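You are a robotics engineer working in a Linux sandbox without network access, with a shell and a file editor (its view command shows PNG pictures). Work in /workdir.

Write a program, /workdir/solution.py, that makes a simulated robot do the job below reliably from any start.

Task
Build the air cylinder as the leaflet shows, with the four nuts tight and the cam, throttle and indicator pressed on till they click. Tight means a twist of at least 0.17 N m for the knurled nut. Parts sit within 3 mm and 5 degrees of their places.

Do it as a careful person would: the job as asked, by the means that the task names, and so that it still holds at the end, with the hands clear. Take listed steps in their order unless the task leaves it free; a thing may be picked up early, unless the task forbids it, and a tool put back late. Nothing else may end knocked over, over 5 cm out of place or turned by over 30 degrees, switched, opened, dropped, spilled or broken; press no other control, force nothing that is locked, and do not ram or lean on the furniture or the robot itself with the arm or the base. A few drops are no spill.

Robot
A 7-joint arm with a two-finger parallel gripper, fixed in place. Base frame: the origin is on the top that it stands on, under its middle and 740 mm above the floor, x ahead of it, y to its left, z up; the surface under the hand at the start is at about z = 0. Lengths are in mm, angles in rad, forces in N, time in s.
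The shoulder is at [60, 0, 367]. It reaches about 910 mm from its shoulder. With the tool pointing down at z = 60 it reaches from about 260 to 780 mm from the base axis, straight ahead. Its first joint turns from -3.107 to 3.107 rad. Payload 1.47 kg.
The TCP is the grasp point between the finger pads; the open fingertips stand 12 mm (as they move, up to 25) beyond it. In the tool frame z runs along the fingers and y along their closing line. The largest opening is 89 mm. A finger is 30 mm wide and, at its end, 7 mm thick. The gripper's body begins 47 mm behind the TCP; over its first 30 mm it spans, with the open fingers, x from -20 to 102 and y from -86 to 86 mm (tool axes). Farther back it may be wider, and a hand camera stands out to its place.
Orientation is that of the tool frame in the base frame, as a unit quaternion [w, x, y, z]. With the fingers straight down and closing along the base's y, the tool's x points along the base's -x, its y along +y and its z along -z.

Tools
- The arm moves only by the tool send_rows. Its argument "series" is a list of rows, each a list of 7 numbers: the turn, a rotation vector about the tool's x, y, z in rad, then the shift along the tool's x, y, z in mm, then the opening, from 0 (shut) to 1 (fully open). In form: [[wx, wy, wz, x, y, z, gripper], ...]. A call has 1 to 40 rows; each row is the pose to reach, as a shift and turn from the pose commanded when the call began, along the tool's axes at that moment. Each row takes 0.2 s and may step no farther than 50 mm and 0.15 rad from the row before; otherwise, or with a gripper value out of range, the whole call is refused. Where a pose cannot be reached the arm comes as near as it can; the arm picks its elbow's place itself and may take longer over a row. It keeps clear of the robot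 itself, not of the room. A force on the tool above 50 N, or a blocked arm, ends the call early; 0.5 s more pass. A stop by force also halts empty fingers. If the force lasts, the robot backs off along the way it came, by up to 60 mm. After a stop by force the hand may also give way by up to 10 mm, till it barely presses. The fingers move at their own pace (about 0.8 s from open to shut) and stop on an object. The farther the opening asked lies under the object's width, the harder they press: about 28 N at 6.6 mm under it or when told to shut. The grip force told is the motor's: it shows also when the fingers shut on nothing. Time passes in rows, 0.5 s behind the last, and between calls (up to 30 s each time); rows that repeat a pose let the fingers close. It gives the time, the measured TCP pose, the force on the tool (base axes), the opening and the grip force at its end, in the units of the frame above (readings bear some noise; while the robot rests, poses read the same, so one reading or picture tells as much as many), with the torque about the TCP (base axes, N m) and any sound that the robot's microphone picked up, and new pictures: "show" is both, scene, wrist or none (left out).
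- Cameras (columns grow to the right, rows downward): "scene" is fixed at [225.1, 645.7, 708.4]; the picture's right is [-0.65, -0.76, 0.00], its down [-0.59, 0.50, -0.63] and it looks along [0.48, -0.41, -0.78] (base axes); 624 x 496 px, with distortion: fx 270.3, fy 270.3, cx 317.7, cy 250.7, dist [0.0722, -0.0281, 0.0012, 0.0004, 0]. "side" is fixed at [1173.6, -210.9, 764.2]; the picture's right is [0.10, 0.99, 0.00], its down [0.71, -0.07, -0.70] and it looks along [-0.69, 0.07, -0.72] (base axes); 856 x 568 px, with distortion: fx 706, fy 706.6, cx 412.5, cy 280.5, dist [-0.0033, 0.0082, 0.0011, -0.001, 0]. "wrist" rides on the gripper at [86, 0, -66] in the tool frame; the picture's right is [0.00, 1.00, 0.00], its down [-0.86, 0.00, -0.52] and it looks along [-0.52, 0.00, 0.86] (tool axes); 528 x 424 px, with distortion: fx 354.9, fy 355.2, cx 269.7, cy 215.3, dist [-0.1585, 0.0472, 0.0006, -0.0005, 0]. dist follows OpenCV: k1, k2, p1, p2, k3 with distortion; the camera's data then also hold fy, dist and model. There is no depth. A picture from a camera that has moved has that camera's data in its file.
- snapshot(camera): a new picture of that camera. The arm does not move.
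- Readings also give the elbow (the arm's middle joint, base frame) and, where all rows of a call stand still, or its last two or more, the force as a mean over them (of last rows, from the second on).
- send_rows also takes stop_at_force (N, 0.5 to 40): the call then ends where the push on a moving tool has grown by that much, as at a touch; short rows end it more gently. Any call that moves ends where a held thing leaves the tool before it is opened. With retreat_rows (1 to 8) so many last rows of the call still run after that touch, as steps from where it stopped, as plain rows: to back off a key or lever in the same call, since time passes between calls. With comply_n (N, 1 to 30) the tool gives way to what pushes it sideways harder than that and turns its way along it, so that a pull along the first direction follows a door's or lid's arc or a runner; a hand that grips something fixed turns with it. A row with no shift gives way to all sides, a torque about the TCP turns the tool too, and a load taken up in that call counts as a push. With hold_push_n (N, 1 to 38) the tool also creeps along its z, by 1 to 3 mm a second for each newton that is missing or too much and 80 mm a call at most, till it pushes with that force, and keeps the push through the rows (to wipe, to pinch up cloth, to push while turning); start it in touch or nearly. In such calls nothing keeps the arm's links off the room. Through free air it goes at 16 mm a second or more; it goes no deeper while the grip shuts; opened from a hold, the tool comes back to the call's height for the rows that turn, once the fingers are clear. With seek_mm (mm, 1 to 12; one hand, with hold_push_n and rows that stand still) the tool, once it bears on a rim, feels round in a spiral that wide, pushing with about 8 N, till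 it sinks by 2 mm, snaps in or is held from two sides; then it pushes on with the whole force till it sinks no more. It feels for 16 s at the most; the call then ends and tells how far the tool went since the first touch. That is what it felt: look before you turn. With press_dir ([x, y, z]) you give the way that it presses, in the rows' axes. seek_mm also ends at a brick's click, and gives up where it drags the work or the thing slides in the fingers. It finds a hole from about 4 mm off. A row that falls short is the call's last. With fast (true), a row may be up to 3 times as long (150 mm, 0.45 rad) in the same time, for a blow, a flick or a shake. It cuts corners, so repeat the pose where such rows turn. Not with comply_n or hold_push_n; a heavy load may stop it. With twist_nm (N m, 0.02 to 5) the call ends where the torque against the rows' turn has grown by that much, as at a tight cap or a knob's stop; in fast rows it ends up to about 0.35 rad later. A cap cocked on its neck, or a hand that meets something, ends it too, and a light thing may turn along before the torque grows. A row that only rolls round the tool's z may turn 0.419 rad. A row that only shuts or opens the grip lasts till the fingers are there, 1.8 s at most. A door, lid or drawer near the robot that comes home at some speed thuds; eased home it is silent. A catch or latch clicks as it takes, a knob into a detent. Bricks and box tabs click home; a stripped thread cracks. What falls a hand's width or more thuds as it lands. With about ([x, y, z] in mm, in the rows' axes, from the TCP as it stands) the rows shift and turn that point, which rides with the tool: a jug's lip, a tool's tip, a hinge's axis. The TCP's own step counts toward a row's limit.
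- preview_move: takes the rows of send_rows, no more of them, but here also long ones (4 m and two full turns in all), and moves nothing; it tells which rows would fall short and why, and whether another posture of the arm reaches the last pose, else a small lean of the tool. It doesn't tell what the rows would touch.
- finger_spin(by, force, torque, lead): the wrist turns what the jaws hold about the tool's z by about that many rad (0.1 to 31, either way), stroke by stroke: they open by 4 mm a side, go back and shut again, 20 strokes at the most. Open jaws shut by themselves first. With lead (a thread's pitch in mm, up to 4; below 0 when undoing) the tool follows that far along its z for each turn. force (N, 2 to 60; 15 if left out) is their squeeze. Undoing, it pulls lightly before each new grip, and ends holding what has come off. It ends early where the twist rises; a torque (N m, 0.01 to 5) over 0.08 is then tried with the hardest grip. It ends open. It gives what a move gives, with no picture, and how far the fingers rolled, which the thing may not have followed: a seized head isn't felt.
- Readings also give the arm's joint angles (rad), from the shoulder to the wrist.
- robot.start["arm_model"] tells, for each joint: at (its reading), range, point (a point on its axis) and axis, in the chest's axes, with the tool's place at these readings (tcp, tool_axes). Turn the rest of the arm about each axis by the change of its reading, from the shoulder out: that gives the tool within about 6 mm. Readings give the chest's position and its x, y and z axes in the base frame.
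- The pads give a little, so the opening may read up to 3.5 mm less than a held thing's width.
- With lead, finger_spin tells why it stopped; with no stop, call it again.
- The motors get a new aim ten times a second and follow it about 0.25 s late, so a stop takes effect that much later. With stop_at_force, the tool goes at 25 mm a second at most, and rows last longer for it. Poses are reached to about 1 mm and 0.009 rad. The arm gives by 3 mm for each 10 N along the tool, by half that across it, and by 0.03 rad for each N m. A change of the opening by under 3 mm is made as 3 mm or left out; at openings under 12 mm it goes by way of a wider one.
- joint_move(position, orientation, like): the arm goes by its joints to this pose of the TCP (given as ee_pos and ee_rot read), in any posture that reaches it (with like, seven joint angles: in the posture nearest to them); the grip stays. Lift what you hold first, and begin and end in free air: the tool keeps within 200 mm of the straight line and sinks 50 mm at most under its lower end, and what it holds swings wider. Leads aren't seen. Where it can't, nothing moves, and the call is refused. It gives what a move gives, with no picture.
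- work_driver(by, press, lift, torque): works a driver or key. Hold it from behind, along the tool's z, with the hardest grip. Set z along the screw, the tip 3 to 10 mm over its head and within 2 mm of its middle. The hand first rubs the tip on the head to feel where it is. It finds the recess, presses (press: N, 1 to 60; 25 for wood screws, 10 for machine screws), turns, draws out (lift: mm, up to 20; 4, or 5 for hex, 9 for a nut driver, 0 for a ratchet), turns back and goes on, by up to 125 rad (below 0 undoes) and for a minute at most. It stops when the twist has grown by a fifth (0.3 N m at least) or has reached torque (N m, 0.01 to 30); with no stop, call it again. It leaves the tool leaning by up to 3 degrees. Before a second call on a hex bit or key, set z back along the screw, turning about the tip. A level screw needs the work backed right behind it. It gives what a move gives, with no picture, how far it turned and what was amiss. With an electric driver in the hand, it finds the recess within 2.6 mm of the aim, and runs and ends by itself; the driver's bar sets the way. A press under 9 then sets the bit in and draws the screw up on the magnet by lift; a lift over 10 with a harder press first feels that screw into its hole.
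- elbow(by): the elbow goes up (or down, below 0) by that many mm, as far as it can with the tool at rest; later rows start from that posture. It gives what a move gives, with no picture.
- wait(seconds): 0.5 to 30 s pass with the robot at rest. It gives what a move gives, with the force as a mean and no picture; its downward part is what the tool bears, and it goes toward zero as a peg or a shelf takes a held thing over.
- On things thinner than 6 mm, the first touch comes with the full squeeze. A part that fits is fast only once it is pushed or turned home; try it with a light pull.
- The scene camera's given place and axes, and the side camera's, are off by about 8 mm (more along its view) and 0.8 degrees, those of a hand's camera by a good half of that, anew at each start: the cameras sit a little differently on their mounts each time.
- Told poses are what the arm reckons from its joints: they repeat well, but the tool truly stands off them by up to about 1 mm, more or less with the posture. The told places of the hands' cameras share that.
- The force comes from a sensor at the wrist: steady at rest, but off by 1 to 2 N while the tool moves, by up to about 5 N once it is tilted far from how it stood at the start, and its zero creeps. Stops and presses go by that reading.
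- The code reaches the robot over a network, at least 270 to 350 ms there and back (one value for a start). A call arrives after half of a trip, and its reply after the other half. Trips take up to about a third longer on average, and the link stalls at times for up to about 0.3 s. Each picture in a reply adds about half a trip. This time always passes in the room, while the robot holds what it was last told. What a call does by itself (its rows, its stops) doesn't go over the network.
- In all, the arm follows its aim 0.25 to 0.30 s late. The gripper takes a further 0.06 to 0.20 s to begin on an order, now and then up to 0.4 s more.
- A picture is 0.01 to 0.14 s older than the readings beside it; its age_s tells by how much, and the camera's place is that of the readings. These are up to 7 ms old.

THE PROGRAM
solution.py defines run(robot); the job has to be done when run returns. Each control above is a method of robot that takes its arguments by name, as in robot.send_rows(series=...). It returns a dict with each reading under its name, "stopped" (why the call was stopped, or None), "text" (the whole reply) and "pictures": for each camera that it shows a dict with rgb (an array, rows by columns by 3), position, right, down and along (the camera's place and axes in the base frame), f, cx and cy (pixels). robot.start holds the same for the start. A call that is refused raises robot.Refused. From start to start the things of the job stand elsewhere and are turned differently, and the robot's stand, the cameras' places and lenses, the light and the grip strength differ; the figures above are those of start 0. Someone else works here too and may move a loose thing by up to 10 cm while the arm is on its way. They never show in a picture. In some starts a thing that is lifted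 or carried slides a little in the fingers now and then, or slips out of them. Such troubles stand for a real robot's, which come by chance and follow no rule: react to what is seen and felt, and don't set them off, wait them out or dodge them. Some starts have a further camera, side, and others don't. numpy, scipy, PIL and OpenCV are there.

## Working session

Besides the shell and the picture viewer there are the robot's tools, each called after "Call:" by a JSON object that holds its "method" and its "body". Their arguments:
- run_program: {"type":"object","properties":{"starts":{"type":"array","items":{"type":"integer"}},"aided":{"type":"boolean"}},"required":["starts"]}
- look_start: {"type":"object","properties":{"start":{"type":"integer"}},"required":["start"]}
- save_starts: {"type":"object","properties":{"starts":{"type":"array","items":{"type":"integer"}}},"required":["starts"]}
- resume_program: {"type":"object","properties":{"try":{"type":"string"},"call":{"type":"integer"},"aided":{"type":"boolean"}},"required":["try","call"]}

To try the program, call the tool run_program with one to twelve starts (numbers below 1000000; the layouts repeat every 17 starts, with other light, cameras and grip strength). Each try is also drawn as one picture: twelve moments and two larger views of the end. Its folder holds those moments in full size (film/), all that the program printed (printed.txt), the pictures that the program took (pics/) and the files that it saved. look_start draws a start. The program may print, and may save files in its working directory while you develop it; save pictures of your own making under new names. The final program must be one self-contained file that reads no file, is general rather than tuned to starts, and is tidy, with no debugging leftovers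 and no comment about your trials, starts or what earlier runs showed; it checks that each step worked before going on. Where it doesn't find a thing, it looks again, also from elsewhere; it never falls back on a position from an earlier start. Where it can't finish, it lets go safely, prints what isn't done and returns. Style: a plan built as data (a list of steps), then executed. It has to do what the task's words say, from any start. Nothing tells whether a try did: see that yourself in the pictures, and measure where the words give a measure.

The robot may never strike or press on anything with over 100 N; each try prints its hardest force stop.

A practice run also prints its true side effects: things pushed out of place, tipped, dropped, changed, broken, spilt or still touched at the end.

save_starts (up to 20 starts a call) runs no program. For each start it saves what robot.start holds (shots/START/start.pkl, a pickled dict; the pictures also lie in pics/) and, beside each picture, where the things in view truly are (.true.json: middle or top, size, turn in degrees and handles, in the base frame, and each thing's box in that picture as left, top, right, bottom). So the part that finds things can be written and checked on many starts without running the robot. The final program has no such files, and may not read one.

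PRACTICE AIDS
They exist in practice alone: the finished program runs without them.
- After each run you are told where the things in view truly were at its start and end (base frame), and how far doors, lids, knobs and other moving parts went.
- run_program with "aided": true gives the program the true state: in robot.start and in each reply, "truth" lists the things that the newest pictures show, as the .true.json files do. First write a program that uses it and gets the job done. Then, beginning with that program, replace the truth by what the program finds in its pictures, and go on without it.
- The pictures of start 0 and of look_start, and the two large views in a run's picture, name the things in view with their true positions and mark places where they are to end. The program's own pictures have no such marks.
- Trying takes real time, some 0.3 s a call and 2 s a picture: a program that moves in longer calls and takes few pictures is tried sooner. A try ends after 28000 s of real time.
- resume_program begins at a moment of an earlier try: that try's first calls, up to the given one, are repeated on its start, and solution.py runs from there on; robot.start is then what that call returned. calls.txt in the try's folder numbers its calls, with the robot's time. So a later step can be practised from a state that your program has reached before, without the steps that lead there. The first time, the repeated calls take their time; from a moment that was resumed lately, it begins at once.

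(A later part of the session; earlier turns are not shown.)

View /workdir/v/m.png

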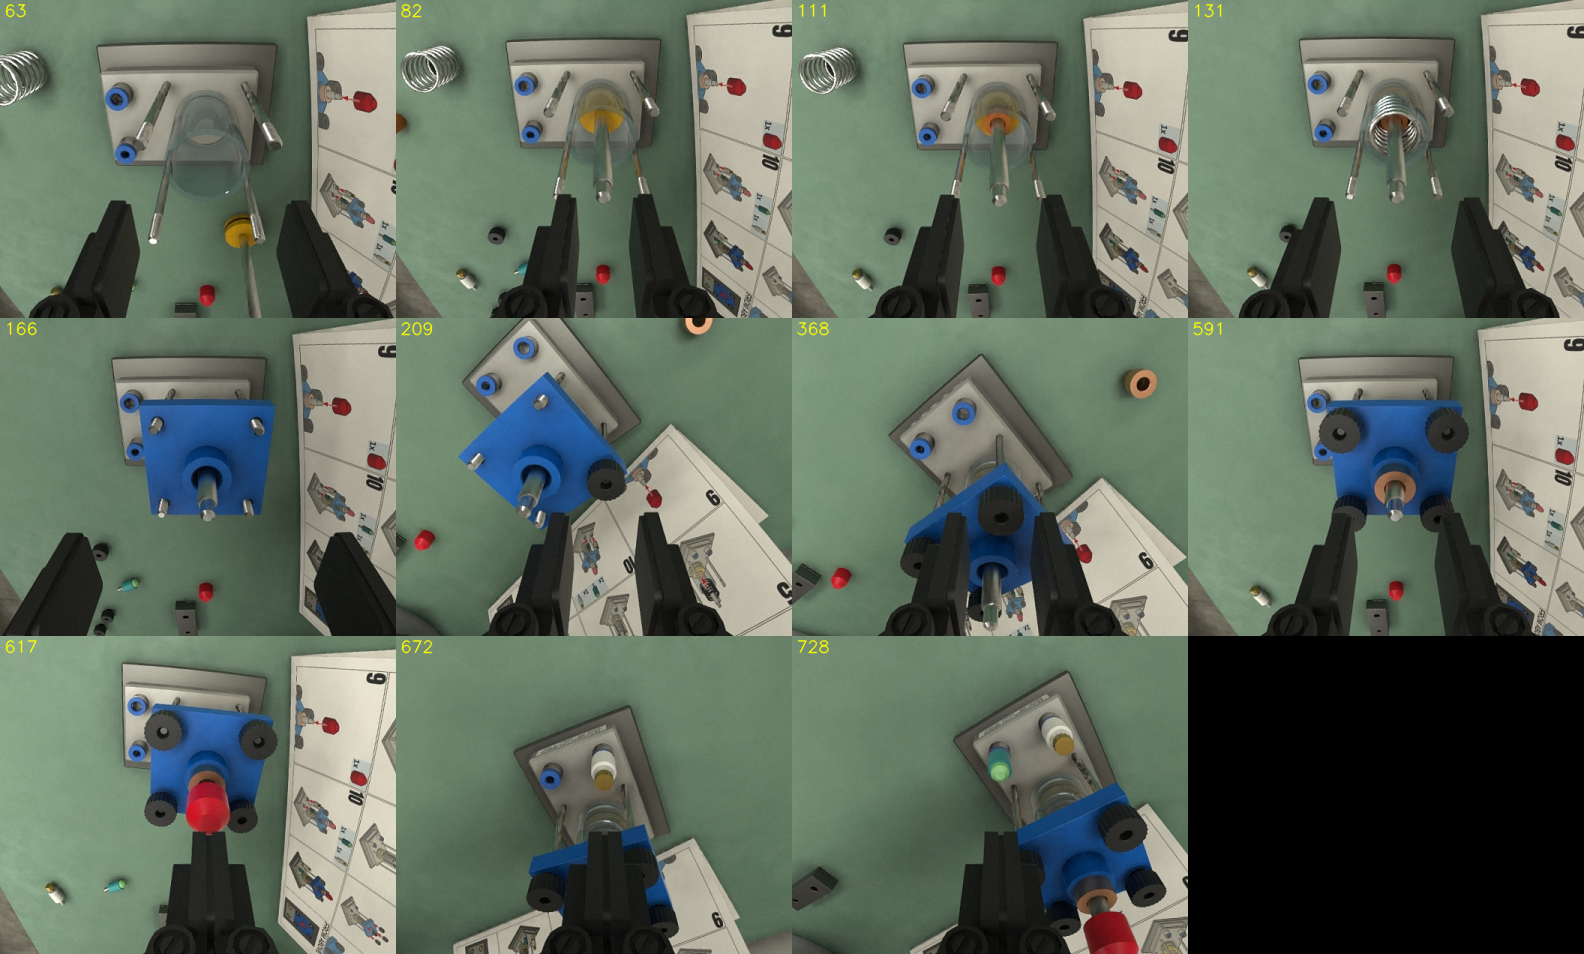

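```bash
cd /workdir && ls -la . src dev && cat mk.sh && wc -l src/* && cat src/p1*.py src/p2*.py
```

```text
.:
total 120
drwxr-xr-x 11 agent agent  4096 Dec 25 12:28 .
drwxr-xr-x 22 root  root   4096 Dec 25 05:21 ..
drwxr-xr-x  2 agent agent  4096 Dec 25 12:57 cache
drwxr-xr-x  2 agent agent  4096 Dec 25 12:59 dev
-rwxr-xr-x  1 agent agent   248 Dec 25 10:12 mk.sh
drwxr-xr-x  2 agent agent  4096 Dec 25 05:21 pics
drwxr-xr-x 39 agent agent  4096 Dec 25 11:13 runs
drwxr-xr-x 19 agent agent  4096 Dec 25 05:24 shots
-rw-r--r--  1 agent agent 65980 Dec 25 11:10 solution.py
drwxr-xr-x  2 agent agent  4096 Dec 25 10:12 src
drwxr-xr-x  2 agent agent  4096 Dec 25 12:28 src_018
drwxr-xr-x  3 agent agent  4096 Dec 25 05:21 start0
-rw-r--r--  1 agent agent   823 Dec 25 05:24 tab.py
drwxr-xr-x  2 agent agent  4096 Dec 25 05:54 v

dev:
total 236
drwxr-xr-x  2 agent agent  4096 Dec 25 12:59 .
drwxr-xr-x 11 agent agent  4096 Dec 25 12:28 ..
-rw-r--r--  1 agent agent  1901 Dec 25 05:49 c1_geom.py
-rw-r--r--  1 agent agent 12193 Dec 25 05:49 c2_shape.py
-rw-r--r--  1 agent agent  4729 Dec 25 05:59 c4_arm.py
-rw-r--r--  1 agent agent   806 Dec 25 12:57 cases.py
-rw-r--r--  1 agent agent  1286 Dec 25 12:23 col.py
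-rw-r--r--  1 agent agent   592 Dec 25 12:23 col2.py
-rw-r--r--  1 agent agent   933 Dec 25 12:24 col3.py
-rw-r--r--  1 agent agent   906 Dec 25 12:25 crops.py
-rw-r--r--  1 agent agent  2294 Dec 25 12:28 data.py
-rw-r--r--  1 agent agent   900 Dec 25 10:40 dump.py
-rw-r--r--  1 agent agent  1044 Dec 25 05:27 e1.py
-rw-r--r--  1 agent agent  3017 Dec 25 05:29 e2.py
-rw-r--r--  1 agent agent  2858 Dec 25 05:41 e3.py
-rw-r--r--  1 agent agent  6479 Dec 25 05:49 e4.py
-rw-r--r--  1 agent agent  7179 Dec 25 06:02 e5.py
-rw-r--r--  1 agent agent 10267 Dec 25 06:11 e6.py
-rw-r--r--  1 agent agent 11513 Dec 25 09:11 e7.py
-rw-r--r--  1 agent agent  1209 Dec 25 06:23 e8.py
-rw-r--r--  1 agent agent  2033 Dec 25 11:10 exp1.py
-rw-r--r--  1 agent agent   288 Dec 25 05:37 g1.npy
-rw-r--r--  1 agent agent  1860 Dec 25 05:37 g1.py
-rw-r--r--  1 agent agent   704 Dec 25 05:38 g2.npy
-rw-r--r--  1 agent agent  1866 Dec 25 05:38 g2.py
-rw-r--r--  1 agent agent  2812 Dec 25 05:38 g3.py
-rw-r--r--  1 agent agent  1977 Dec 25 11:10 h_rec.py
-rw-r--r--  1 agent agent  1658 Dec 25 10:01 ikfit.py
-rw-r--r--  1 agent agent 18823 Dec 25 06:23 lib0.py
-rw-r--r--  1 agent agent   652 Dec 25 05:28 mont.py
-rw-r--r--  1 agent agent  1629 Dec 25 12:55 replay_old.py
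-rw-r--r--  1 agent agent   661 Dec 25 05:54 rv.py
-rw-r--r--  1 agent agent  3463 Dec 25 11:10 stub.py
-rw-r--r--  1 agent agent   300 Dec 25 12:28 t1.py
-rw-r--r--  1 agent agent  1153 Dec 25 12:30 t2.py
-rw-r--r--  1 agent agent  1362 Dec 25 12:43 t3.py
-rw-r--r--  1 agent agent   780 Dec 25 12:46 t4.py
-rw-r--r--  1 agent agent  2261 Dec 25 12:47 t5.py
-rw-r--r--  1 agent agent   749 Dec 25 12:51 t6.py
-rw-r--r--  1 agent agent  2387 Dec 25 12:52 t7.py
-rw-r--r--  1 agent agent  1003 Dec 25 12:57 t8.py
-rw-r--r--  1 agent agent   291 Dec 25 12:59 t9.py
-rw-r--r--  1 agent agent  2605 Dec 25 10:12 tplan.py
-rw-r--r--  1 agent agent  4032 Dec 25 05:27 x_lib.py
-rw-r--r--  1 agent agent  7497 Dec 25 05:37 x_vis.py

src:
total 92
drwxr-xr-x  2 agent agent  4096 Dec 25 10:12 .
drwxr-xr-x 11 agent agent  4096 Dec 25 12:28 ..
-rw-r--r--  1 agent agent  2530 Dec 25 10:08 p1_geom.py
-rw-r--r--  1 agent agent  9020 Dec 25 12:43 p2_shape.py
-rw-r--r--  1 agent agent  8916 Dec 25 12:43 p3_view.py
-rw-r--r--  1 agent agent 12257 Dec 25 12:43 p4_find.py
-rw-r--r--  1 agent agent  6147 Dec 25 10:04 p5_arm.py
-rw-r--r--  1 agent agent 14970 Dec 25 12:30 p6_plan.py
-rw-r--r--  1 agent agent 17245 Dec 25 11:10 p7_job.py
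#!/bin/sh
cat src/p1_geom.py src/p2_shape.py src/p3_view.py src/p4_find.py src/p5_arm.py src/p6_plan.py src/p7_job.py dev/h_rec.py > /tmp/sol.py; echo >> /tmp/sol.py; cat "$@" >> /tmp/sol.py; cp /tmp/sol.py solution.py; python -c "import solution"
  106 src/p1_geom.py
  176 src/p2_shape.py
  176 src/p3_view.py
  241 src/p4_find.py
  131 src/p5_arm.py
  270 src/p6_plan.py
  381 src/p7_job.py
 1481 total
"""Builds the air cylinder of the leaflet, guided by the wrist camera and the force sensor.

Lengths are in mm, angles in rad, forces in N and twists in N m. A pose is a 4 x 4 matrix in the
robot's base frame. A part's own frame has its origin in the middle of its foot and z along its axis.
"""
import functools
import itertools
import math
from dataclasses import dataclass, replace

import cv2
import numpy as np
from scipy.optimize import least_squares
from scipy.spatial.transform import Rotation

# ---------------------------------------------------------------- poses

UP = np.array([0.0, 0.0, 1.0])
QUARTER = math.pi / 2


def unit(v):
    v = np.asarray(v, float)
    return v / np.linalg.norm(v)


def wrap(angle):
    return (angle + math.pi) % math.tau - math.pi


def heading(v):
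    return math.atan2(v[1], v[0])


def toward(angle):
    return np.array([math.cos(angle), math.sin(angle), 0.0])


def apart(a, b):
    """The level distance between two points."""
    return math.hypot(a[0] - b[0], a[1] - b[1])


def frame(at=(0, 0, 0), turn=(0, 0, 0)):
    """A pose from a place and a rotation vector or matrix."""
    pose = np.eye(4)
    turn = np.array(turn, float)
    pose[:3, :3] = turn if turn.ndim == 2 else cv2.Rodrigues(turn)[0]
    pose[:3, 3] = at
    return pose


def twist(x):
    return frame(x[:3], x[3:6])


def planar(x, y, yaw=0.0, z=0.0):
    return frame((x, y, z), (0, 0, yaw))


def inverse(pose):
    back = pose[:3, :3].T
    return frame(-back @ pose[:3, 3], back)


def apply(pose, points):
    return np.asarray(points, float) @ pose[:3, :3].T + pose[:3, 3]


def rotvec(pose):
    return Rotation.from_matrix(pose[:3, :3]).as_rotvec()


def squared_up(columns):
    return Rotation.from_matrix(np.column_stack(columns)).as_matrix()


def shifted(pose, by):
    return frame(by) @ pose


def raised(pose, by):
    return shifted(pose, UP * by)


def blend(a, b, share):
    step = inverse(a) @ b
    return a @ frame(step[:3, 3] * share, rotvec(step) * share)


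def tilt_of(pose):
    return math.acos(np.clip(pose[2, 2], -1, 1))


def hand_pose(at, yaw, pitch=0.0):
    """Fingers down, camera side towards yaw; a positive pitch raises the camera side."""
    x = toward(yaw) * math.cos(pitch) + UP * math.sin(pitch)
    z = toward(yaw) * math.sin(pitch) - UP * math.cos(pitch)
    return frame(at, np.column_stack([x, np.cross(z, x), z]))


def yaw_and_pitch(pose):
    yaw = heading(pose[:3, 1]) + QUARTER
    return wrap(yaw), math.atan2(pose[:3, 2] @ toward(yaw), -pose[2, 2])


# ---------------------------------------------------------------- shapes

def circle(x, y, z, r, count):
    a = np.linspace(0, math.tau, count, endpoint=False)
    return np.c_[x + r * np.cos(a), y + r * np.sin(a), z + 0 * a]


class Shape:
    """The edges of a thing that show in pictures, and the solids that it is made of."""

    def __init__(self, rings=(), walls=(), lines=(), cylinders=(), boxes=()):
        self.cylinders = np.reshape(cylinders, (-1, 5)).astype(float)  # x, y, z0, z1, r
        self.boxes = np.reshape(boxes, (-1, 3, 2)).astype(float)       # low and high of x, y, z
        self.hulls = [np.vstack([circle(x, y, z, r, 16) for z in (z0, z1)]) for x, y, z0, z1, r in self.cylinders]
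        self.hulls += [np.array(list(itertools.product(*box))) for box in self.boxes]
        self.corners = np.vstack(self.hulls)
        points, tangents = [np.zeros((0, 3))], [np.zeros((0, 3))]
        for x, y, z, r in rings:
            points.append(circle(x, y, z, r, int(10 + 2 * r)))
            tangents.append(np.cross(UP, points[-1] - (x, y, z)) / r)
        for a, b in np.array(list(lines), float):
            count = int(3 + min(np.linalg.norm(b - a) / 5, 25))
            points.append(np.linspace(a, b, count + 2)[1:-1])
            tangents.append(np.tile(unit(b - a), (count, 1)))
        levels = [(x, y, z, r, side) for x, y, z0, z1, r in walls for side in (-1, 1)
                  for z in np.linspace(z0, z1, int(5 + (z1 - z0) / 6))[1:-1]]
        self.levels = np.reshape(levels, (-1, 5))
        self.points = np.vstack(points)
        self.tangents = np.vstack(tangents + [np.tile(UP, (len(levels), 1))])

    def edges(self, eye):
        """Points on the edges, with the outlines of round walls as seen from eye."""
        x, y, z, r, side = self.levels.T
        dx, dy = eye[0] - x, eye[1] - y
        a = np.arctan2(dy, dx) + side * np.arccos(r / np.maximum(np.hypot(dx, dy), r))
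        return np.vstack([self.points, np.c_[x + r * np.cos(a), y + r * np.sin(a), z]])

    def hides(self, eye, points, grow):
        """Which points lie behind the solids, these grown by a margin."""
        ray = points - eye
        ray[np.abs(ray) < 1e-9] = 1e-9
        hidden = np.zeros(len(points), bool)
        for x, y, z0, z1, r in self.cylinders:
            off = eye[:2] - (x, y)
            a, b = (ray[:, :2] ** 2).sum(1), ray[:, :2] @ off
            root = np.sqrt(np.maximum(b * b - a * (off @ off - (r + grow) ** 2), 0))
            ends = (np.array([[z0 - grow], [z1 + grow]]) - eye[2]) / ray[:, 2]
            hidden |= (np.maximum(np.maximum((-b - root) / a, ends.min(0)), 0)
                       < np.minimum(np.minimum((root - b) / a, ends.max(0)), 1))
        for box in self.boxes:
            ends = ((box + (-grow, grow)).T - eye)[:, None] / ray
            hidden |= np.maximum(ends.min(0).max(1), 0) < np.minimum(ends.max(0).min(1), 1)
        return hidden


def rectangle(x0, x1, y0, y1, z):
    corners = [(x0, y0, z), (x1, y0, z), (x1, y1, z), (x0, y1, z)]
    return list(zip(corners, corners[1:] + corners[:1]))


def turned(steps, rings=()):
    """A turned part from its steps (z0, z1, radius) and further rings (z, radius)."""
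    rings = [(z, r) for z0, z1, r in steps for z in (z0, z1)] + list(rings)
    steps = [(0, 0, *step) for step in steps]
    return Shape(rings=[(0, 0, z, r) for z, r in rings], walls=steps, cylinders=steps)


# In the frame of the cylinder's base, z is the cylinder's axis and the ports lie towards -y.
AXIS = (0, 0)
RODS = [(-28, 28), (28, -28), (28, 28), (-28, -28)]
THROTTLE_PORT, INDICATOR_PORT = (-22, -62), (22, -62)
PORTS = [THROTTLE_PORT, INDICATOR_PORT]
BLOCK_TOP, PORT_TOP, ROD_TOP = 29, 46, 126

BASE = Shape(
    rings=[(*port, PORT_TOP, 8) for port in PORTS] + [(*rod, ROD_TOP, 2.2) for rod in RODS]
    + [(*THROTTLE_PORT, PORT_TOP, 4.8), (*INDICATOR_PORT, PORT_TOP, 3.8), (*AXIS, 32.6, 19.3)],
    walls=[(*rod, BLOCK_TOP, 113, 2.7) for rod in RODS] + [(*port, BLOCK_TOP, 41, 8.5) for port in PORTS],
    lines=rectangle(-54.5, 54.5, -84.5, 54.5, 7.6) + rectangle(-38, 38, -78, 38, 27.8),
    cylinders=[(*rod, BLOCK_TOP, ROD_TOP, 2.8) for rod in RODS]
    + [(*port, BLOCK_TOP, PORT_TOP, 8) for port in PORTS] + [(*AXIS, BLOCK_TOP, 32.6, 19.3)],
    boxes=[(-54.5, 54.5, -84.5, 54.5, 0, 7.6), (-38, 38, -78, 38, 7.6, 27.8)])

CAP = Shape(
    rings=[(*AXIS, 35, 14), (*AXIS, 35, 8.3), (*AXIS, 19, 14)] + [(*rod, 19, 3.65) for rod in RODS],
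    walls=[(*AXIS, 19, 35, 14)],
    lines=rectangle(-38, 38, -38, 38, 5) + rectangle(-38, 38, -38, 38, 19),
    cylinders=[(*AXIS, 19, 35, 14), (*AXIS, 0, 5, 19.5)], boxes=[(-38, 38, -38, 38, 5, 19)])

HOLDER = Shape(lines=rectangle(-45, 45, -16, 16, 18) + rectangle(-45, 45, -16, 16, 0),
               boxes=[(-45, 45, -16, 16, 0, 18)])

# The leaflet stands on its x axis and leans back along y, towards the wall.
LEAFLET = Shape(boxes=[(-212, 212, 15 * k, 195, 0, 30 * (k + 1)) for k in range(9)])
SHEET = Shape(lines=itertools.pairwise([(-210, 133, 265), (-210, 0, 1), (0, 0, 1), (210, 0, 1), (210, 133, 265), (-210, 133, 265)]),
              boxes=[(-200, 200, 140, 190, 0, 2)])
WALL = Shape(boxes=[(-1500, 1500, 0, 900, 0, 900)])

# The robot stands on a plate that overhangs a round pedestal.
PEDESTAL = Shape(cylinders=[(0, 0, 0, 70, 112), (60, 0, 100, 370, 62)])
PLATE = Shape(boxes=[(-135, 135, -140, 220, 68, 100)])


@dataclass(frozen=True)
class Grip:
    station: float          # the place on the part's axis that comes between the pads
    width: float
    square: bool = False    # the pads lie on flats


@dataclass(frozen=True)
class Kind:
    shape: Shape
    height: float
    colours: tuple          # of the shape's solids; it is first looked for by the first
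    tilts: tuple = (0,)     # the tilts of its axis at which it can rest, in degrees
    grips: tuple = ()
    tips: float = None      # where the fingertips are when it is set in place from straight above

    def resting(self, at, yaw, tilt):
        """Its pose when it rests on the level of at, with its middle above at and leaning towards yaw."""
        pose = planar(0, 0, yaw) @ frame(turn=(0, tilt, 0))
        x, y, _ = apply(pose, UP * self.height / 2)
        return shifted(pose, np.subtract(at, (x, y, apply(pose, self.shape.corners)[:, 2].min())))


KINDS = {
    "holder": Kind(HOLDER, 18, ("grey",)),
    "cap": Kind(CAP, 35, ("blue",) * 3, (0, 180, 90), (Grip(14, 76, True), Grip(31, 28)), 8),
    "piston": Kind(turned([(0, 16, 19.5), (16, 118, 5), (118, 126.7, 3.4)]), 128, ("yellow", None, None), (0, 98.3),
                   (Grip(50, 10), Grip(75, 10), Grip(105, 10)), 92),
    "cam": Kind(turned([(0, 14, 11), (14, 23, 6)]), 23, ("red",) * 2, (0, 180, 90), (Grip(9, 22),), 3),
    "sleeve": Kind(turned([(0, 20, 10)], [(20, 5.7)]), 20, ("orange",), (0, 90), (Grip(11, 20),), 7),
    "barrel": Kind(turned([(0, 70, 23.5)], [(70, 20)]), 70, ("glass",), (0, 90), (Grip(40, 47), Grip(55, 47)), 48),
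    "indicator": Kind(turned([(13.2, 33.4, 8), (0, 13.2, 2.9), (33.4, 36.7, 6.5)], [(41, 2.3)]), 41,
                      ("teal", "grey", None), (90,), (Grip(27, 16),)),
    "throttle": Kind(turned([(13.5, 35.4, 8.55), (0, 13.5, 4), (40.7, 48, 5.9)]), 48, ("grey", "grey", "brass"), (90,),
                     (Grip(28, 17),)),
    "bush": Kind(turned([(14, 24, 11), (0, 14, 7.85)], [(24, 5.5)]), 24, ("bronze",) * 2, (0, 180, 77, 90),
                 (Grip(19, 22),), 14),
    "spring": Kind(turned([(1, 42, 17.6)], [(42, 15.6)]), 43, ("grey",), (0, 90), (Grip(24, 36),), 26),
    "nut": Kind(turned([(5.2, 17, 10.9), (0, 5.2, 6.3)], [(17, 3.5)]), 17, ("dark",) * 2, (0, 180, 47, 90),
                (Grip(11, 22),), 7),
}

MAX_GAP = 88.9


def fingertips(gap):
    """How far the fingertips stand beyond the TCP; the jaws swing on 55 mm links."""
    return math.sqrt(55 ** 2 - (gap / 2 - 9) ** 2) - 29.8


def finger_boxes(gap, tip):
    layers = [(16, 7, 0, 40), (11, 13, 6, 45), (14, 19, 38, 55), (10, 44, 52, 80)]
    return [(-wide, wide, *sorted((side * gap / 2, side * (gap / 2 + thick))), tip - top, tip - foot)
            for wide, thick, foot, top in layers for side in (-1, 1)]


@functools.cache
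def hand_points(gap, shut_to=None):
    """Points on the hand and its camera; with shut_to the fingers are as long as they get in shutting."""
    boxes = finger_boxes(gap, fingertips(gap if shut_to is None else shut_to)) + [
        (-22, 22, -55, 55, -77, -47), (-31, 31, -55, 55, -120, -77), (-41, 41, -50, 50, -160, -120),
        (-57, -30, -22, 22, -128, -78), (68, 117, -28, 28, -110, -55), (35, 80, -10, 10, -138, -95),
        (-46, 46, -46, 46, -295, -160)]
    points = []
    for box in np.reshape(boxes, (-1, 3, 2)).astype(float):
        grid = np.array(list(itertools.product(*(np.linspace(a, b, int((b - a) / 8) + 2) for a, b in box))))
        points.append(grid[np.isin(grid[:, 0], box[0]) | (grid[:, 2] == box[2, 1])])
    return np.vstack(points)


EMPTY_HAND = np.vstack([hand_points(gap) for gap in (0, 45, MAX_GAP)])
```

```bash
cd /workdir && cat src/p3*.py src/p4*.py
```

```text
# ---------------------------------------------------------------- pictures

TOLD_MOUNT = frame((86, 0, -66), squared_up([(0, 1, 0), (-0.8557, 0, -0.5175), (-0.5175, 0, 0.8557)]))
TABLE_GREEN = np.array([105, 128, 107], np.float32)

# A colour is a range of warmth, of greenness and of lightness, as logarithms of ratios to the table's colour.
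COLOURS = {
    "table": ((-0.05, 0.05), (-0.045, 0.06), (-1.2, 0.7)),
    "glass": ((-0.3, -0.055), (-0.1, 0.08), (-0.9, 0.15)),
    "blue": ((-9, -0.45), (-0.5, 0.07), (-1.6, 1)),
    "teal": ((-9, -0.35), (0.1, 9), (-1.3, 1)),
    "red": ((0.4, 9), (-9, -0.45), (-9, 1)),
    "yellow": ((0.45, 9), (0.1, 9), (-9, 1)),
    "brass": ((0.3, 9), (-0.08, 9), (-1.5, 1)),
    "orange": ((0.75, 9), (-0.42, 0.13), (-9, 1)),
    "bronze": ((0.22, 0.9), (-0.35, 0.14), (-1.6, 1)),
    "grey": ((-0.15, 0.25), (-0.3, -0.045), (-9, 1.3)),
    "dark": ((-0.08, 0.25), (-0.3, -0.04), (-9, -0.3)),
    "white": ((-0.15, 0.25), (-0.3, -0.08), (0.05, 1.3)),
}


class Camera:
    """What is learnt of the wrist camera: how it sits on the hand, and how it renders the table's green."""

    def __init__(self):
        self.mount = TOLD_MOUNT
        self.offsets, self.greens = [], []

    def view(self, picture, tcp, gap):
        axes = squared_up([picture["right"], picture["down"], picture["along"]])
        tool = frame(picture["position"], axes) @ inverse(TOLD_MOUNT)
        self.offsets.append(tcp - tool[:3, 3])
        samples = picture["rgb"][::4, ::4].reshape(-1, 3).astype(np.float32)
        red, green, blue = samples.T
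        samples = samples[(green > 1.1 * red) & (green > 1.05 * blue) & (green > 50)]
        if len(samples) > 400 or not self.greens:
            self.greens.append(np.median(samples, axis=0) if len(samples) else TABLE_GREEN)
        cast = np.median([seen / seen[1] for seen in self.greens[:12]], axis=0)
        return View(self, picture, shifted(tool, np.median(self.offsets, axis=0)), gap, cast * self.greens[-1][1])


class View:
    """A picture of the wrist camera, with the pose of the tool that it was taken from."""

    def __init__(self, camera, picture, tool, gap, green):
        self.camera, self.tool, self.green = camera, tool, green
        self.lens = np.array([[picture["f"], 0, picture["cx"]], [0, picture["fy"], picture["cy"]], [0, 0, 1]])
        self.dist = np.array(picture["dist"], float)
        self.image = cv2.GaussianBlur(picture["rgb"].astype(np.float32), (0, 0), 0.6)
        self.size = self.image.shape[1::-1]
        self.fingers = Shape(boxes=finger_boxes(gap, fingertips(gap)))
        self.masks = {}

    @property
    def pose(self):
        return self.tool @ self.camera.mount

    def tones(self):
        balanced = cv2.GaussianBlur(self.image, (0, 0), 0.8) * (TABLE_GREEN / self.green)
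        red, green, blue = np.log((balanced + 6) / (TABLE_GREEN + 6)).transpose(2, 0, 1)
        return np.dstack([red - blue, green - (red + blue) / 2, green])

    def shows(self, colour):
        """Which pixels have a colour."""
        if colour not in self.masks:
            self.masks[colour] = cv2.inRange(self.tones, *np.array(COLOURS[colour], float).T) > 0
        return self.masks[colour]

    def clear_of(self, solids):
        """Which pixels show the level of the table past the fingers and these solids."""
        grid = np.dstack(np.meshgrid(*(np.arange(1.5, count, 4) for count in self.size)))
        eye, points = self.pose[:3, 3], self.onto(grid, 0)
        hidden = np.zeros(len(points), bool)
        for shape, pose in [(self.fingers, self.tool), *solids]:
            key = shape, pose.tobytes(), eye.tobytes()
            if key not in self.masks:
                self.masks[key] = shape.hides(apply(inverse(pose), eye), apply(inverse(pose), points), 2.5)
            hidden |= self.masks[key]
        return cv2.resize(hidden.reshape(grid.shape[:2]).view(np.uint8), self.size, interpolation=cv2.INTER_NEAREST) == 0

    def pixels(self, points):
        """Where points in the camera's frame show."""
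        x, y = (points[:, :2] / np.maximum(points[:, 2:], 1)).T
        k1, k2, p1, p2, k3 = self.dist
        r = np.minimum(x * x + y * y, 2)
        gain = 1 + r * (k1 + r * (k2 + r * k3))
        return np.c_[x * gain + 2 * p1 * x * y + p2 * (r + 2 * x * x),
                     y * gain + 2 * p2 * x * y + p1 * (r + 2 * y * y)] @ self.lens[:2, :2] + self.lens[:2, 2]

    def project(self, points):
        return self.pixels(apply(inverse(self.pose), points))

    def scale(self, point):
        """Pixels to the millimetre at a point."""
        return self.lens[0, 0] / np.linalg.norm(point - self.pose[:3, 3])

    def sees(self, points):
        """Which points are in the picture and not behind a finger."""
        local = apply(inverse(self.pose), points)
        u, v = self.pixels(local).T
        columns, rows = self.size
        return ((local[:, 2] > 20) & (u > 3) & (u < columns - 4) & (v > 3) & (v < rows - 4)
                & ~self.fingers.hides(self.camera.mount[:3, 3], apply(self.camera.mount, local), 0.7))

    def onto(self, pixels, z):
        """Where the rays through these pixels meet the level z."""
        flat = cv2.undistortPoints(np.reshape(pixels, (-1, 1, 2)).astype(float), self.lens, self.dist)[:, 0]
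        rays, eye = np.c_[flat, np.ones(len(flat))] @ self.pose[:3, :3].T, self.pose[:3, 3]
        return eye + rays * ((z - eye[2]) / np.minimum(rays[:, 2], -0.05))[:, None]

    def outline(self, shape, pose):
        """The pixels of a shape's edge points."""
        local = inverse(self.pose) @ pose
        return self.pixels(apply(local, shape.edges(inverse(local)[:3, 3])))

    def find_edges(self, shape, pose, reach, others=()):
        """Look across each edge of a shape for the nearest strong change of colour."""
        eye = self.pose[:3, 3]
        own_eye = apply(inverse(pose), eye)
        own = shape.edges(own_eye)
        points = apply(pose, own)
        seen = self.sees(points) & ~shape.hides(own_eye, own, -0.3)
        for other, place in others:
            seen &= ~other.hides(apply(inverse(place), eye), apply(inverse(place), points), 0.3)
        at = self.project(points)
        along = self.project(apply(pose, own + 0.1 * shape.tangents)) - at
        along /= np.linalg.norm(along, axis=1, keepdims=True) + 1e-9
        across = along[:, ::-1] * (1, -1)
        steps = np.arange(-reach - 1, reach + 1.01, 0.25)
        grid = at[:, None] + across[:, None] * steps[:, None]
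        profile = np.mean([cv2.remap(self.image, (grid + k * along[:, None]).astype(np.float32), None,
                                     cv2.INTER_CUBIC, borderMode=cv2.BORDER_REPLICATE) for k in (-1, 0, 1)], 0)
        slope = np.linalg.norm(profile[:, 4:] - profile[:, :-4], axis=2)
        before, here, after, steps = slope[:, :-2], slope[:, 1:-1], slope[:, 2:], steps[3:-3]
        merit = here * ((here >= before) & (here > after)) * np.exp(-(steps / reach) ** 2)
        best = np.arange(len(at)), merit.argmax(1)
        bend = np.minimum(before[best] - 2 * here[best] + after[best], -1e-6)
        offset = steps[best[1]] + np.clip(0.125 * (before[best] - after[best]) / bend, -0.25, 0.25)
        weight = seen * (merit[best] > 0) * np.clip((here[best] - 2.5) / 8, 0, 1)
        return at + across * offset[:, None], across, weight, seen


@dataclass
class Fit:
    x: np.ndarray
    match: float            # share of the visible edge points that lie on an edge of the picture
    count: int              # visible edge points


def fit(sightings, guess, spread, reaches=(6, 4, 2.5, 1.5), others=()):
    """Adjust x till the shapes of sightings(x), each (view, shape, pose), lie on the pictures' edges."""
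    x = guess = np.array(guess, float)
    stiffness = np.diag(0.25 / np.square(spread))
    nudges = np.diag(np.minimum(spread, 1) * 1e-3)
    for reach in reaches:
        found = [view.find_edges(shape, pose, reach, others) for view, shape, pose in sightings(x)]
        target, across, weight, seen = (np.concatenate(column) for column in zip(*found))

        def misses(at):
            drawn = np.vstack([view.outline(shape, pose) for view, shape, pose in sightings(at)])
            return ((drawn - target) * across).sum(1)

        miss = misses(x)
        slopes = np.column_stack([(misses(x + nudge) - miss) / nudge.sum() for nudge in nudges])
        step = np.zeros(len(x))
        for scale in np.maximum(0.6 * reach * 0.8 ** np.arange(10), 0.4):
            trust = weight / (1 + ((miss + slopes @ step) / scale) ** 2) ** 2
            step = -np.linalg.solve(slopes.T @ (slopes * trust[:, None]) + stiffness,
                                    slopes.T @ (trust * miss) + stiffness @ (x - guess))
        x = x + step
    close = np.abs(miss + slopes @ step) < 0.7
    return Fit(x, float((weight * close).sum() / max(seen.sum(), 1)), int(seen.sum()))


# ---------------------------------------------------------------- the table

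class Terrain:
    """The height of what stands at each place of the table, all things widened by a margin."""

    CORNER, SIZE = np.array([-300, -1100]), (2200, 1500)

    def __init__(self, solids, margin):
        self.heights = np.zeros(self.SIZE, np.int16)
        hulls = [apply(pose, hull) for shape, pose in solids for hull in shape.hulls]
        for hull in sorted(hulls, key=lambda points: points[:, 2].max()):
            outline = cv2.convexHull(np.rint(hull[:, :2] - self.CORNER).astype(np.int32))
            top = round(hull[:, 2].max())
            cv2.fillConvexPoly(self.heights, outline, top)
            cv2.polylines(self.heights, [outline], True, top, 2 * margin)

    def height(self, points):
        x, y = np.clip(np.rint(points[:, :2] - self.CORNER).astype(int), 0, np.array(self.SIZE[::-1]) - 1).T
        return self.heights[y, x]

    def depth(self, points):
        """How far the points would have to rise to be clear of everything."""
        return float((self.height(points) - points[:, 2]).max())


@dataclass(eq=False)
class Thing:
    name: str
    pose: np.ndarray

    @property
    def kind(self):
        return KINDS[self.name]

    @property
    def middle(self):
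        return apply(self.pose, UP * self.kind.height / 2)


class Table:
    """What is known of the things on the table."""

    def __init__(self):
        self.fixtures = [(PEDESTAL, np.eye(4))]
        self.base = None
        self.built = []     # things with their poses in the frame of the base
        self.loose = []
        self.outline = None

    def assembly(self, base):
        return [(BASE, base)] + [(thing.kind.shape, base @ thing.pose) for thing in self.built]

    def solids(self, without=None, assembly=True, plate=True):
        solids = self.fixtures + [(thing.kind.shape, thing.pose) for thing in self.loose if thing is not without]
        if assembly and self.base is not None:
            solids += self.assembly(self.base)
        return solids + [(PLATE, np.eye(4))] * plate

    def inside(self, point):
        """How far a point is from the table's edge."""
        return cv2.pointPolygonTest(self.outline, (float(point[0]), float(point[1])), True)


# ---------------------------------------------------------------- finding things

SURE = 0.5              # the overlap from which a thing counts as seen


def nudged(kind, pose, x):
    """A pose shifted along the table and turned about the thing's middle."""
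    middle = frame(apply(pose, UP * kind.height / 2))
    return middle @ planar(*x) @ inverse(middle) @ pose


def rested(kind, pose):
    """The nearest pose in which a part rests on the table."""
    tilt = math.radians(min(kind.tilts, key=lambda degrees: abs(math.radians(degrees) - tilt_of(pose))))
    yaw = heading(pose[:3, 2] if math.sin(tilt) > 0.2 else pose[:3, 0] * math.cos(tilt))
    return kind.resting(apply(pose, UP * kind.height / 2) * (1, 1, 0), yaw, tilt)


def refine(kind, pose, views, spread):
    """Fit a resting part's place and turn to pictures; gives the pose and how well the edges match."""
    turns = kind.shape.boxes.size or math.sin(tilt_of(pose)) > 0.2
    found = fit(lambda x: [(view, kind.shape, nudged(kind, pose, x)) for view in views], (0, 0, 0),
                (spread, spread, spread / 20 if turns else 1e-4), (2.5 * spread, 1.5 * spread, 2, 1.5))
    return nudged(kind, pose, found.x), found.match


def closed(mask, radius):
    size = 2 * math.ceil(radius) + 1
    return cv2.morphologyEx(mask.view(np.uint8), cv2.MORPH_CLOSE, cv2.getStructuringElement(cv2.MORPH_ELLIPSE, (size, size)))


def patches(view, mask, z, least, most):
    """The middles, in pixels, of a mask's patches that measure from least to most across at the level z."""
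    joined = closed(mask, min(2 * view.scale(view.onto(view.lens[:2, 2], z)[0]), 6))
    for outline in cv2.findContours(joined, cv2.RETR_LIST, cv2.CHAIN_APPROX_SIMPLE)[0]:
        sums = cv2.moments(cv2.convexHull(outline))
        if sums["m00"] > 12 and cv2.contourArea(outline, True) < 0:
            middle = np.array([sums["m10"], sums["m01"]]) / sums["m00"]
            if least < 2 * cv2.minEnclosingCircle(outline)[1] / view.scale(view.onto(middle, z)[0]) < most:
                yield middle


def overlap(view, clear, kind, pose):
    """How well a thing at a pose covers the patch of its colours, from 0 to 1; None if it is mostly hidden."""
    local = inverse(view.pose) @ pose
    hulls = [apply(local, hull) for hull in kind.shape.hulls]
    if min(hull[:, 2].min() for hull in hulls) < 25:
        return None
    drawn, scale = [view.pixels(hull) for hull in hulls], view.scale(pose[:3, 3])
    low, high = np.rint(np.vstack(drawn).min(0) - 6 * scale), np.vstack(drawn).max(0) + 6 * scale
    if (high < 0).any() or (low > view.size).any():
        return None
    solids = np.full((high - low).astype(int)[::-1], -1, np.int16)
    for k in np.argsort([-np.linalg.norm(hull.mean(0)) for hull in hulls]):
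        cv2.fillConvexPoly(solids, cv2.convexHull(np.rint(8 * (drawn[k] - low)).astype(np.int32)), int(k), shift=3)

    def window(mask):
        return cv2.warpAffine(mask.view(np.uint8), np.c_[np.eye(2), -low], solids.shape[::-1], flags=cv2.INTER_NEAREST) > 0

    counted, painted = window(clear), np.array([*kind.colours, ""], str)[solids]
    if counted[painted == kind.colours[0]].mean() < 0.55:
        return None
    shares = []
    for colour in dict.fromkeys(filter(None, kind.colours)):
        own, shown = painted == colour, closed(window(view.shows(colour)), min(2 * scale, 6)) > 0
        judged = counted & (own | (solids < 0))
        if (own & counted).sum() > 5:
            shares.append((own & shown & judged).sum() / ((own | shown) & judged).sum())
    return float(np.average(shares, weights=(2, 1)[:len(shares)])) if shares else None


def guesses(view, clear, name, tilts, level, fits):
    """For each patch of a kind's colour, the resting poses that cover it best."""
    kind = KINDS[name]
    coloured = np.vstack([hull for hull, colour in zip(kind.shape.hulls, kind.colours) if colour == kind.colours[0]])
    centre = (coloured.min(0) + coloured.max(0)) / 2
    across = 2 * np.linalg.norm(coloured - centre, axis=1).max()
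    for pixel in patches(view, view.shows(kind.colours[0]) & clear, level + 10, 0.45 * across, 1.4 * across + 12):
        for tilt in np.radians(tilts):
            lying, rated = math.sin(tilt) > 0.2, []
            for yaw in np.arange(24) * math.tau / 24 if lying or kind.shape.boxes.size else [0.0]:
                pose = kind.resting(UP * level, yaw, tilt)
                middle = apply(pose, centre)
                pose = shifted(pose, view.onto(pixel, middle[2])[0] - middle)
                if fits(Thing(name, pose)):
                    rated.append((overlap(view, clear, kind, pose) or 0, yaw, pose))
            rated.sort(key=lambda one: -one[0])
            reverse = [one for one in rated if lying and abs(wrap(one[1] - rated[0][1])) > 2.6]
            yield from (pose for share, _, pose in rated[:1] + reverse[:1] if share > 0.35)


def find(name, views, solids, fits, tilts=None, levels=(0,)):
    """The things of a kind that show past these solids, the surest first; fits tells where one can be."""
    kind, clears, found = KINDS[name], [view.clear_of(solids) for view in views], []
    for (view, clear), level in itertools.product(zip(views, clears), levels):
        for pose in guesses(view, clear, name, tilts or kind.tilts, level, fits):
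            pose, _ = refine(kind, pose, [view], 2.0)
            shares = {other: overlap(other, mask, kind, pose) for other, mask in zip(views, clears)}
            shares = {other: share for other, share in shares.items() if share is not None}
            if shares and np.mean(list(shares.values())) > SURE:
                pose, match = refine(kind, pose, list(shares), 1.5)
                usual = abs(tilt_of(pose) - math.radians(kind.tilts[0])) < 0.1
                merit = np.mean(list(shares.values())) + 0.5 * match + 0.05 * usual - 0.15 / len(shares)
                found.append((merit, Thing(name, pose), np.mean(list(shares.values())), match, len(shares)))
    things = []
    for merit, thing, *rest in sorted(found, key=lambda one: -one[0]):
        if all(apart(thing.middle, other.middle) > 18 for other in things):
            things.append(thing); thing.info = (merit, *rest)
    return things


def bases_in(view, near=None):
    """The poses of the base that go with a pair of blue ports, or lie about near, with their fits; best first."""
    tops = [view.onto(pixel, PORT_TOP)[0] for pixel in patches(view, view.shows("blue"), PORT_TOP, 9, 26)]
    poses = [] if near is None else [near @ planar(x, y) for x in (-5, 0, 5) for y in (-5, 0, 5)]
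    for a, b in itertools.permutations(tops, 2):
        if abs(apart(a, b) - 44) < 6:
            poses.append(planar(*a[:2], heading(b - a)) @ planar(*np.negative(THROTTLE_PORT)))
    fits = [fit(lambda x: [(view, BASE, pose @ twist(x))], np.zeros(6), (5, 5, 4, 0.01, 0.01, 0.05), (8, 5, 3, 2))
            for pose in poses]
    return sorted(((found.match, pose @ twist(found.x)) for found, pose in zip(fits, poses) if found.count > 150),
                  key=lambda one: -one[0])


CELL = 5                # of the plan of the table


def from_above(views, colour):
    """For each cell of the table's plan, the share of the views that show a colour there."""
    x, y = np.meshgrid(*(np.arange(0, count, CELL) + start for count, start in zip(Terrain.SIZE[::-1], Terrain.CORNER)))
    cells = np.c_[x.ravel(), y.ravel(), np.zeros(x.size)]
    votes, voters = np.zeros((2, *x.shape), np.float32)
    for view in views:
        pixels = view.project(cells).reshape(*x.shape, 2).astype(np.float32)
        clear = view.clear_of([])
        votes += cv2.remap((clear & view.shows(colour)).view(np.uint8), pixels, None, cv2.INTER_NEAREST)
        voters += cv2.remap(clear.view(np.uint8), pixels, None, cv2.INTER_NEAREST)
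    return votes / np.maximum(voters, 1)


def find_outline(views):
    """The corners of the green table, or None."""
    green = cv2.morphologyEx((from_above(views, "table") > 0.6).view(np.uint8), cv2.MORPH_OPEN, np.ones((7, 7), np.uint8))
    pieces = cv2.findContours(green, cv2.RETR_EXTERNAL, cv2.CHAIN_APPROX_SIMPLE)[0]
    if not pieces:
        return None
    return (cv2.boxPoints(cv2.minAreaRect(max(pieces, key=cv2.contourArea))) * CELL + Terrain.CORNER).astype(np.float32)


def find_leaflet(views, outline):
    """The leaflet's pose, from its foot: a long white edge within the table, with green before and beside it."""
    within = cv2.fillConvexPoly(np.zeros(np.array(Terrain.SIZE) // CELL, np.uint8),
                                np.rint((outline - Terrain.CORNER) / CELL).astype(np.int32), 1)
    plan = cv2.erode(within, np.ones((9, 9), np.uint8)) * (from_above(views, "white") - from_above(views, "table"))
    grid = np.dstack([*np.meshgrid(*[np.arange(-260, 261, CELL)] * 2), np.zeros((105, 105))])
    best = []
    for yaw in np.radians(np.arange(0, 360, 4)):
        x, y, _ = (grid @ planar(0, 0, yaw)[:3, :3]).transpose(2, 0, 1)
        sheet = (abs(x) < 210) & (y > 0) & (y < 40)
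        around = (abs(x) < 245) & (y > -30) & (y < 20) & ~sheet
        _, merit, _, cell = cv2.minMaxLoc(cv2.filter2D(plan, -1, sheet / sheet.sum() - around / around.sum()))
        best.append((merit, *(np.multiply(cell, CELL) + Terrain.CORNER), yaw))
    merit, *place = max(best)
    rough = planar(*place)
    found = max((fit(lambda x: [(view, SHEET, rough @ planar(*x)) for view in views], (along, 0, 0), (15, 8, 0.04), (10, 6, 3, 2))
                 for along in (-20, 0, 20)), key=lambda one: one.match)
    note("leaflet", merit, found)
    return rough @ planar(*found.x) if merit > 0.9 else None


def wall_behind(leaflet, outline):
    """The pose of the wall, which runs along the table's edge behind the leaflet."""
    middle = outline.mean(0)
    edges = [(a + b) / 2 - middle for a, b in zip(outline, np.roll(outline, 1, axis=0))]
    back = max(edges, key=lambda edge: unit(edge) @ leaflet[:2, 1])
    return planar(*(middle + back), heading(back) - QUARTER)
```

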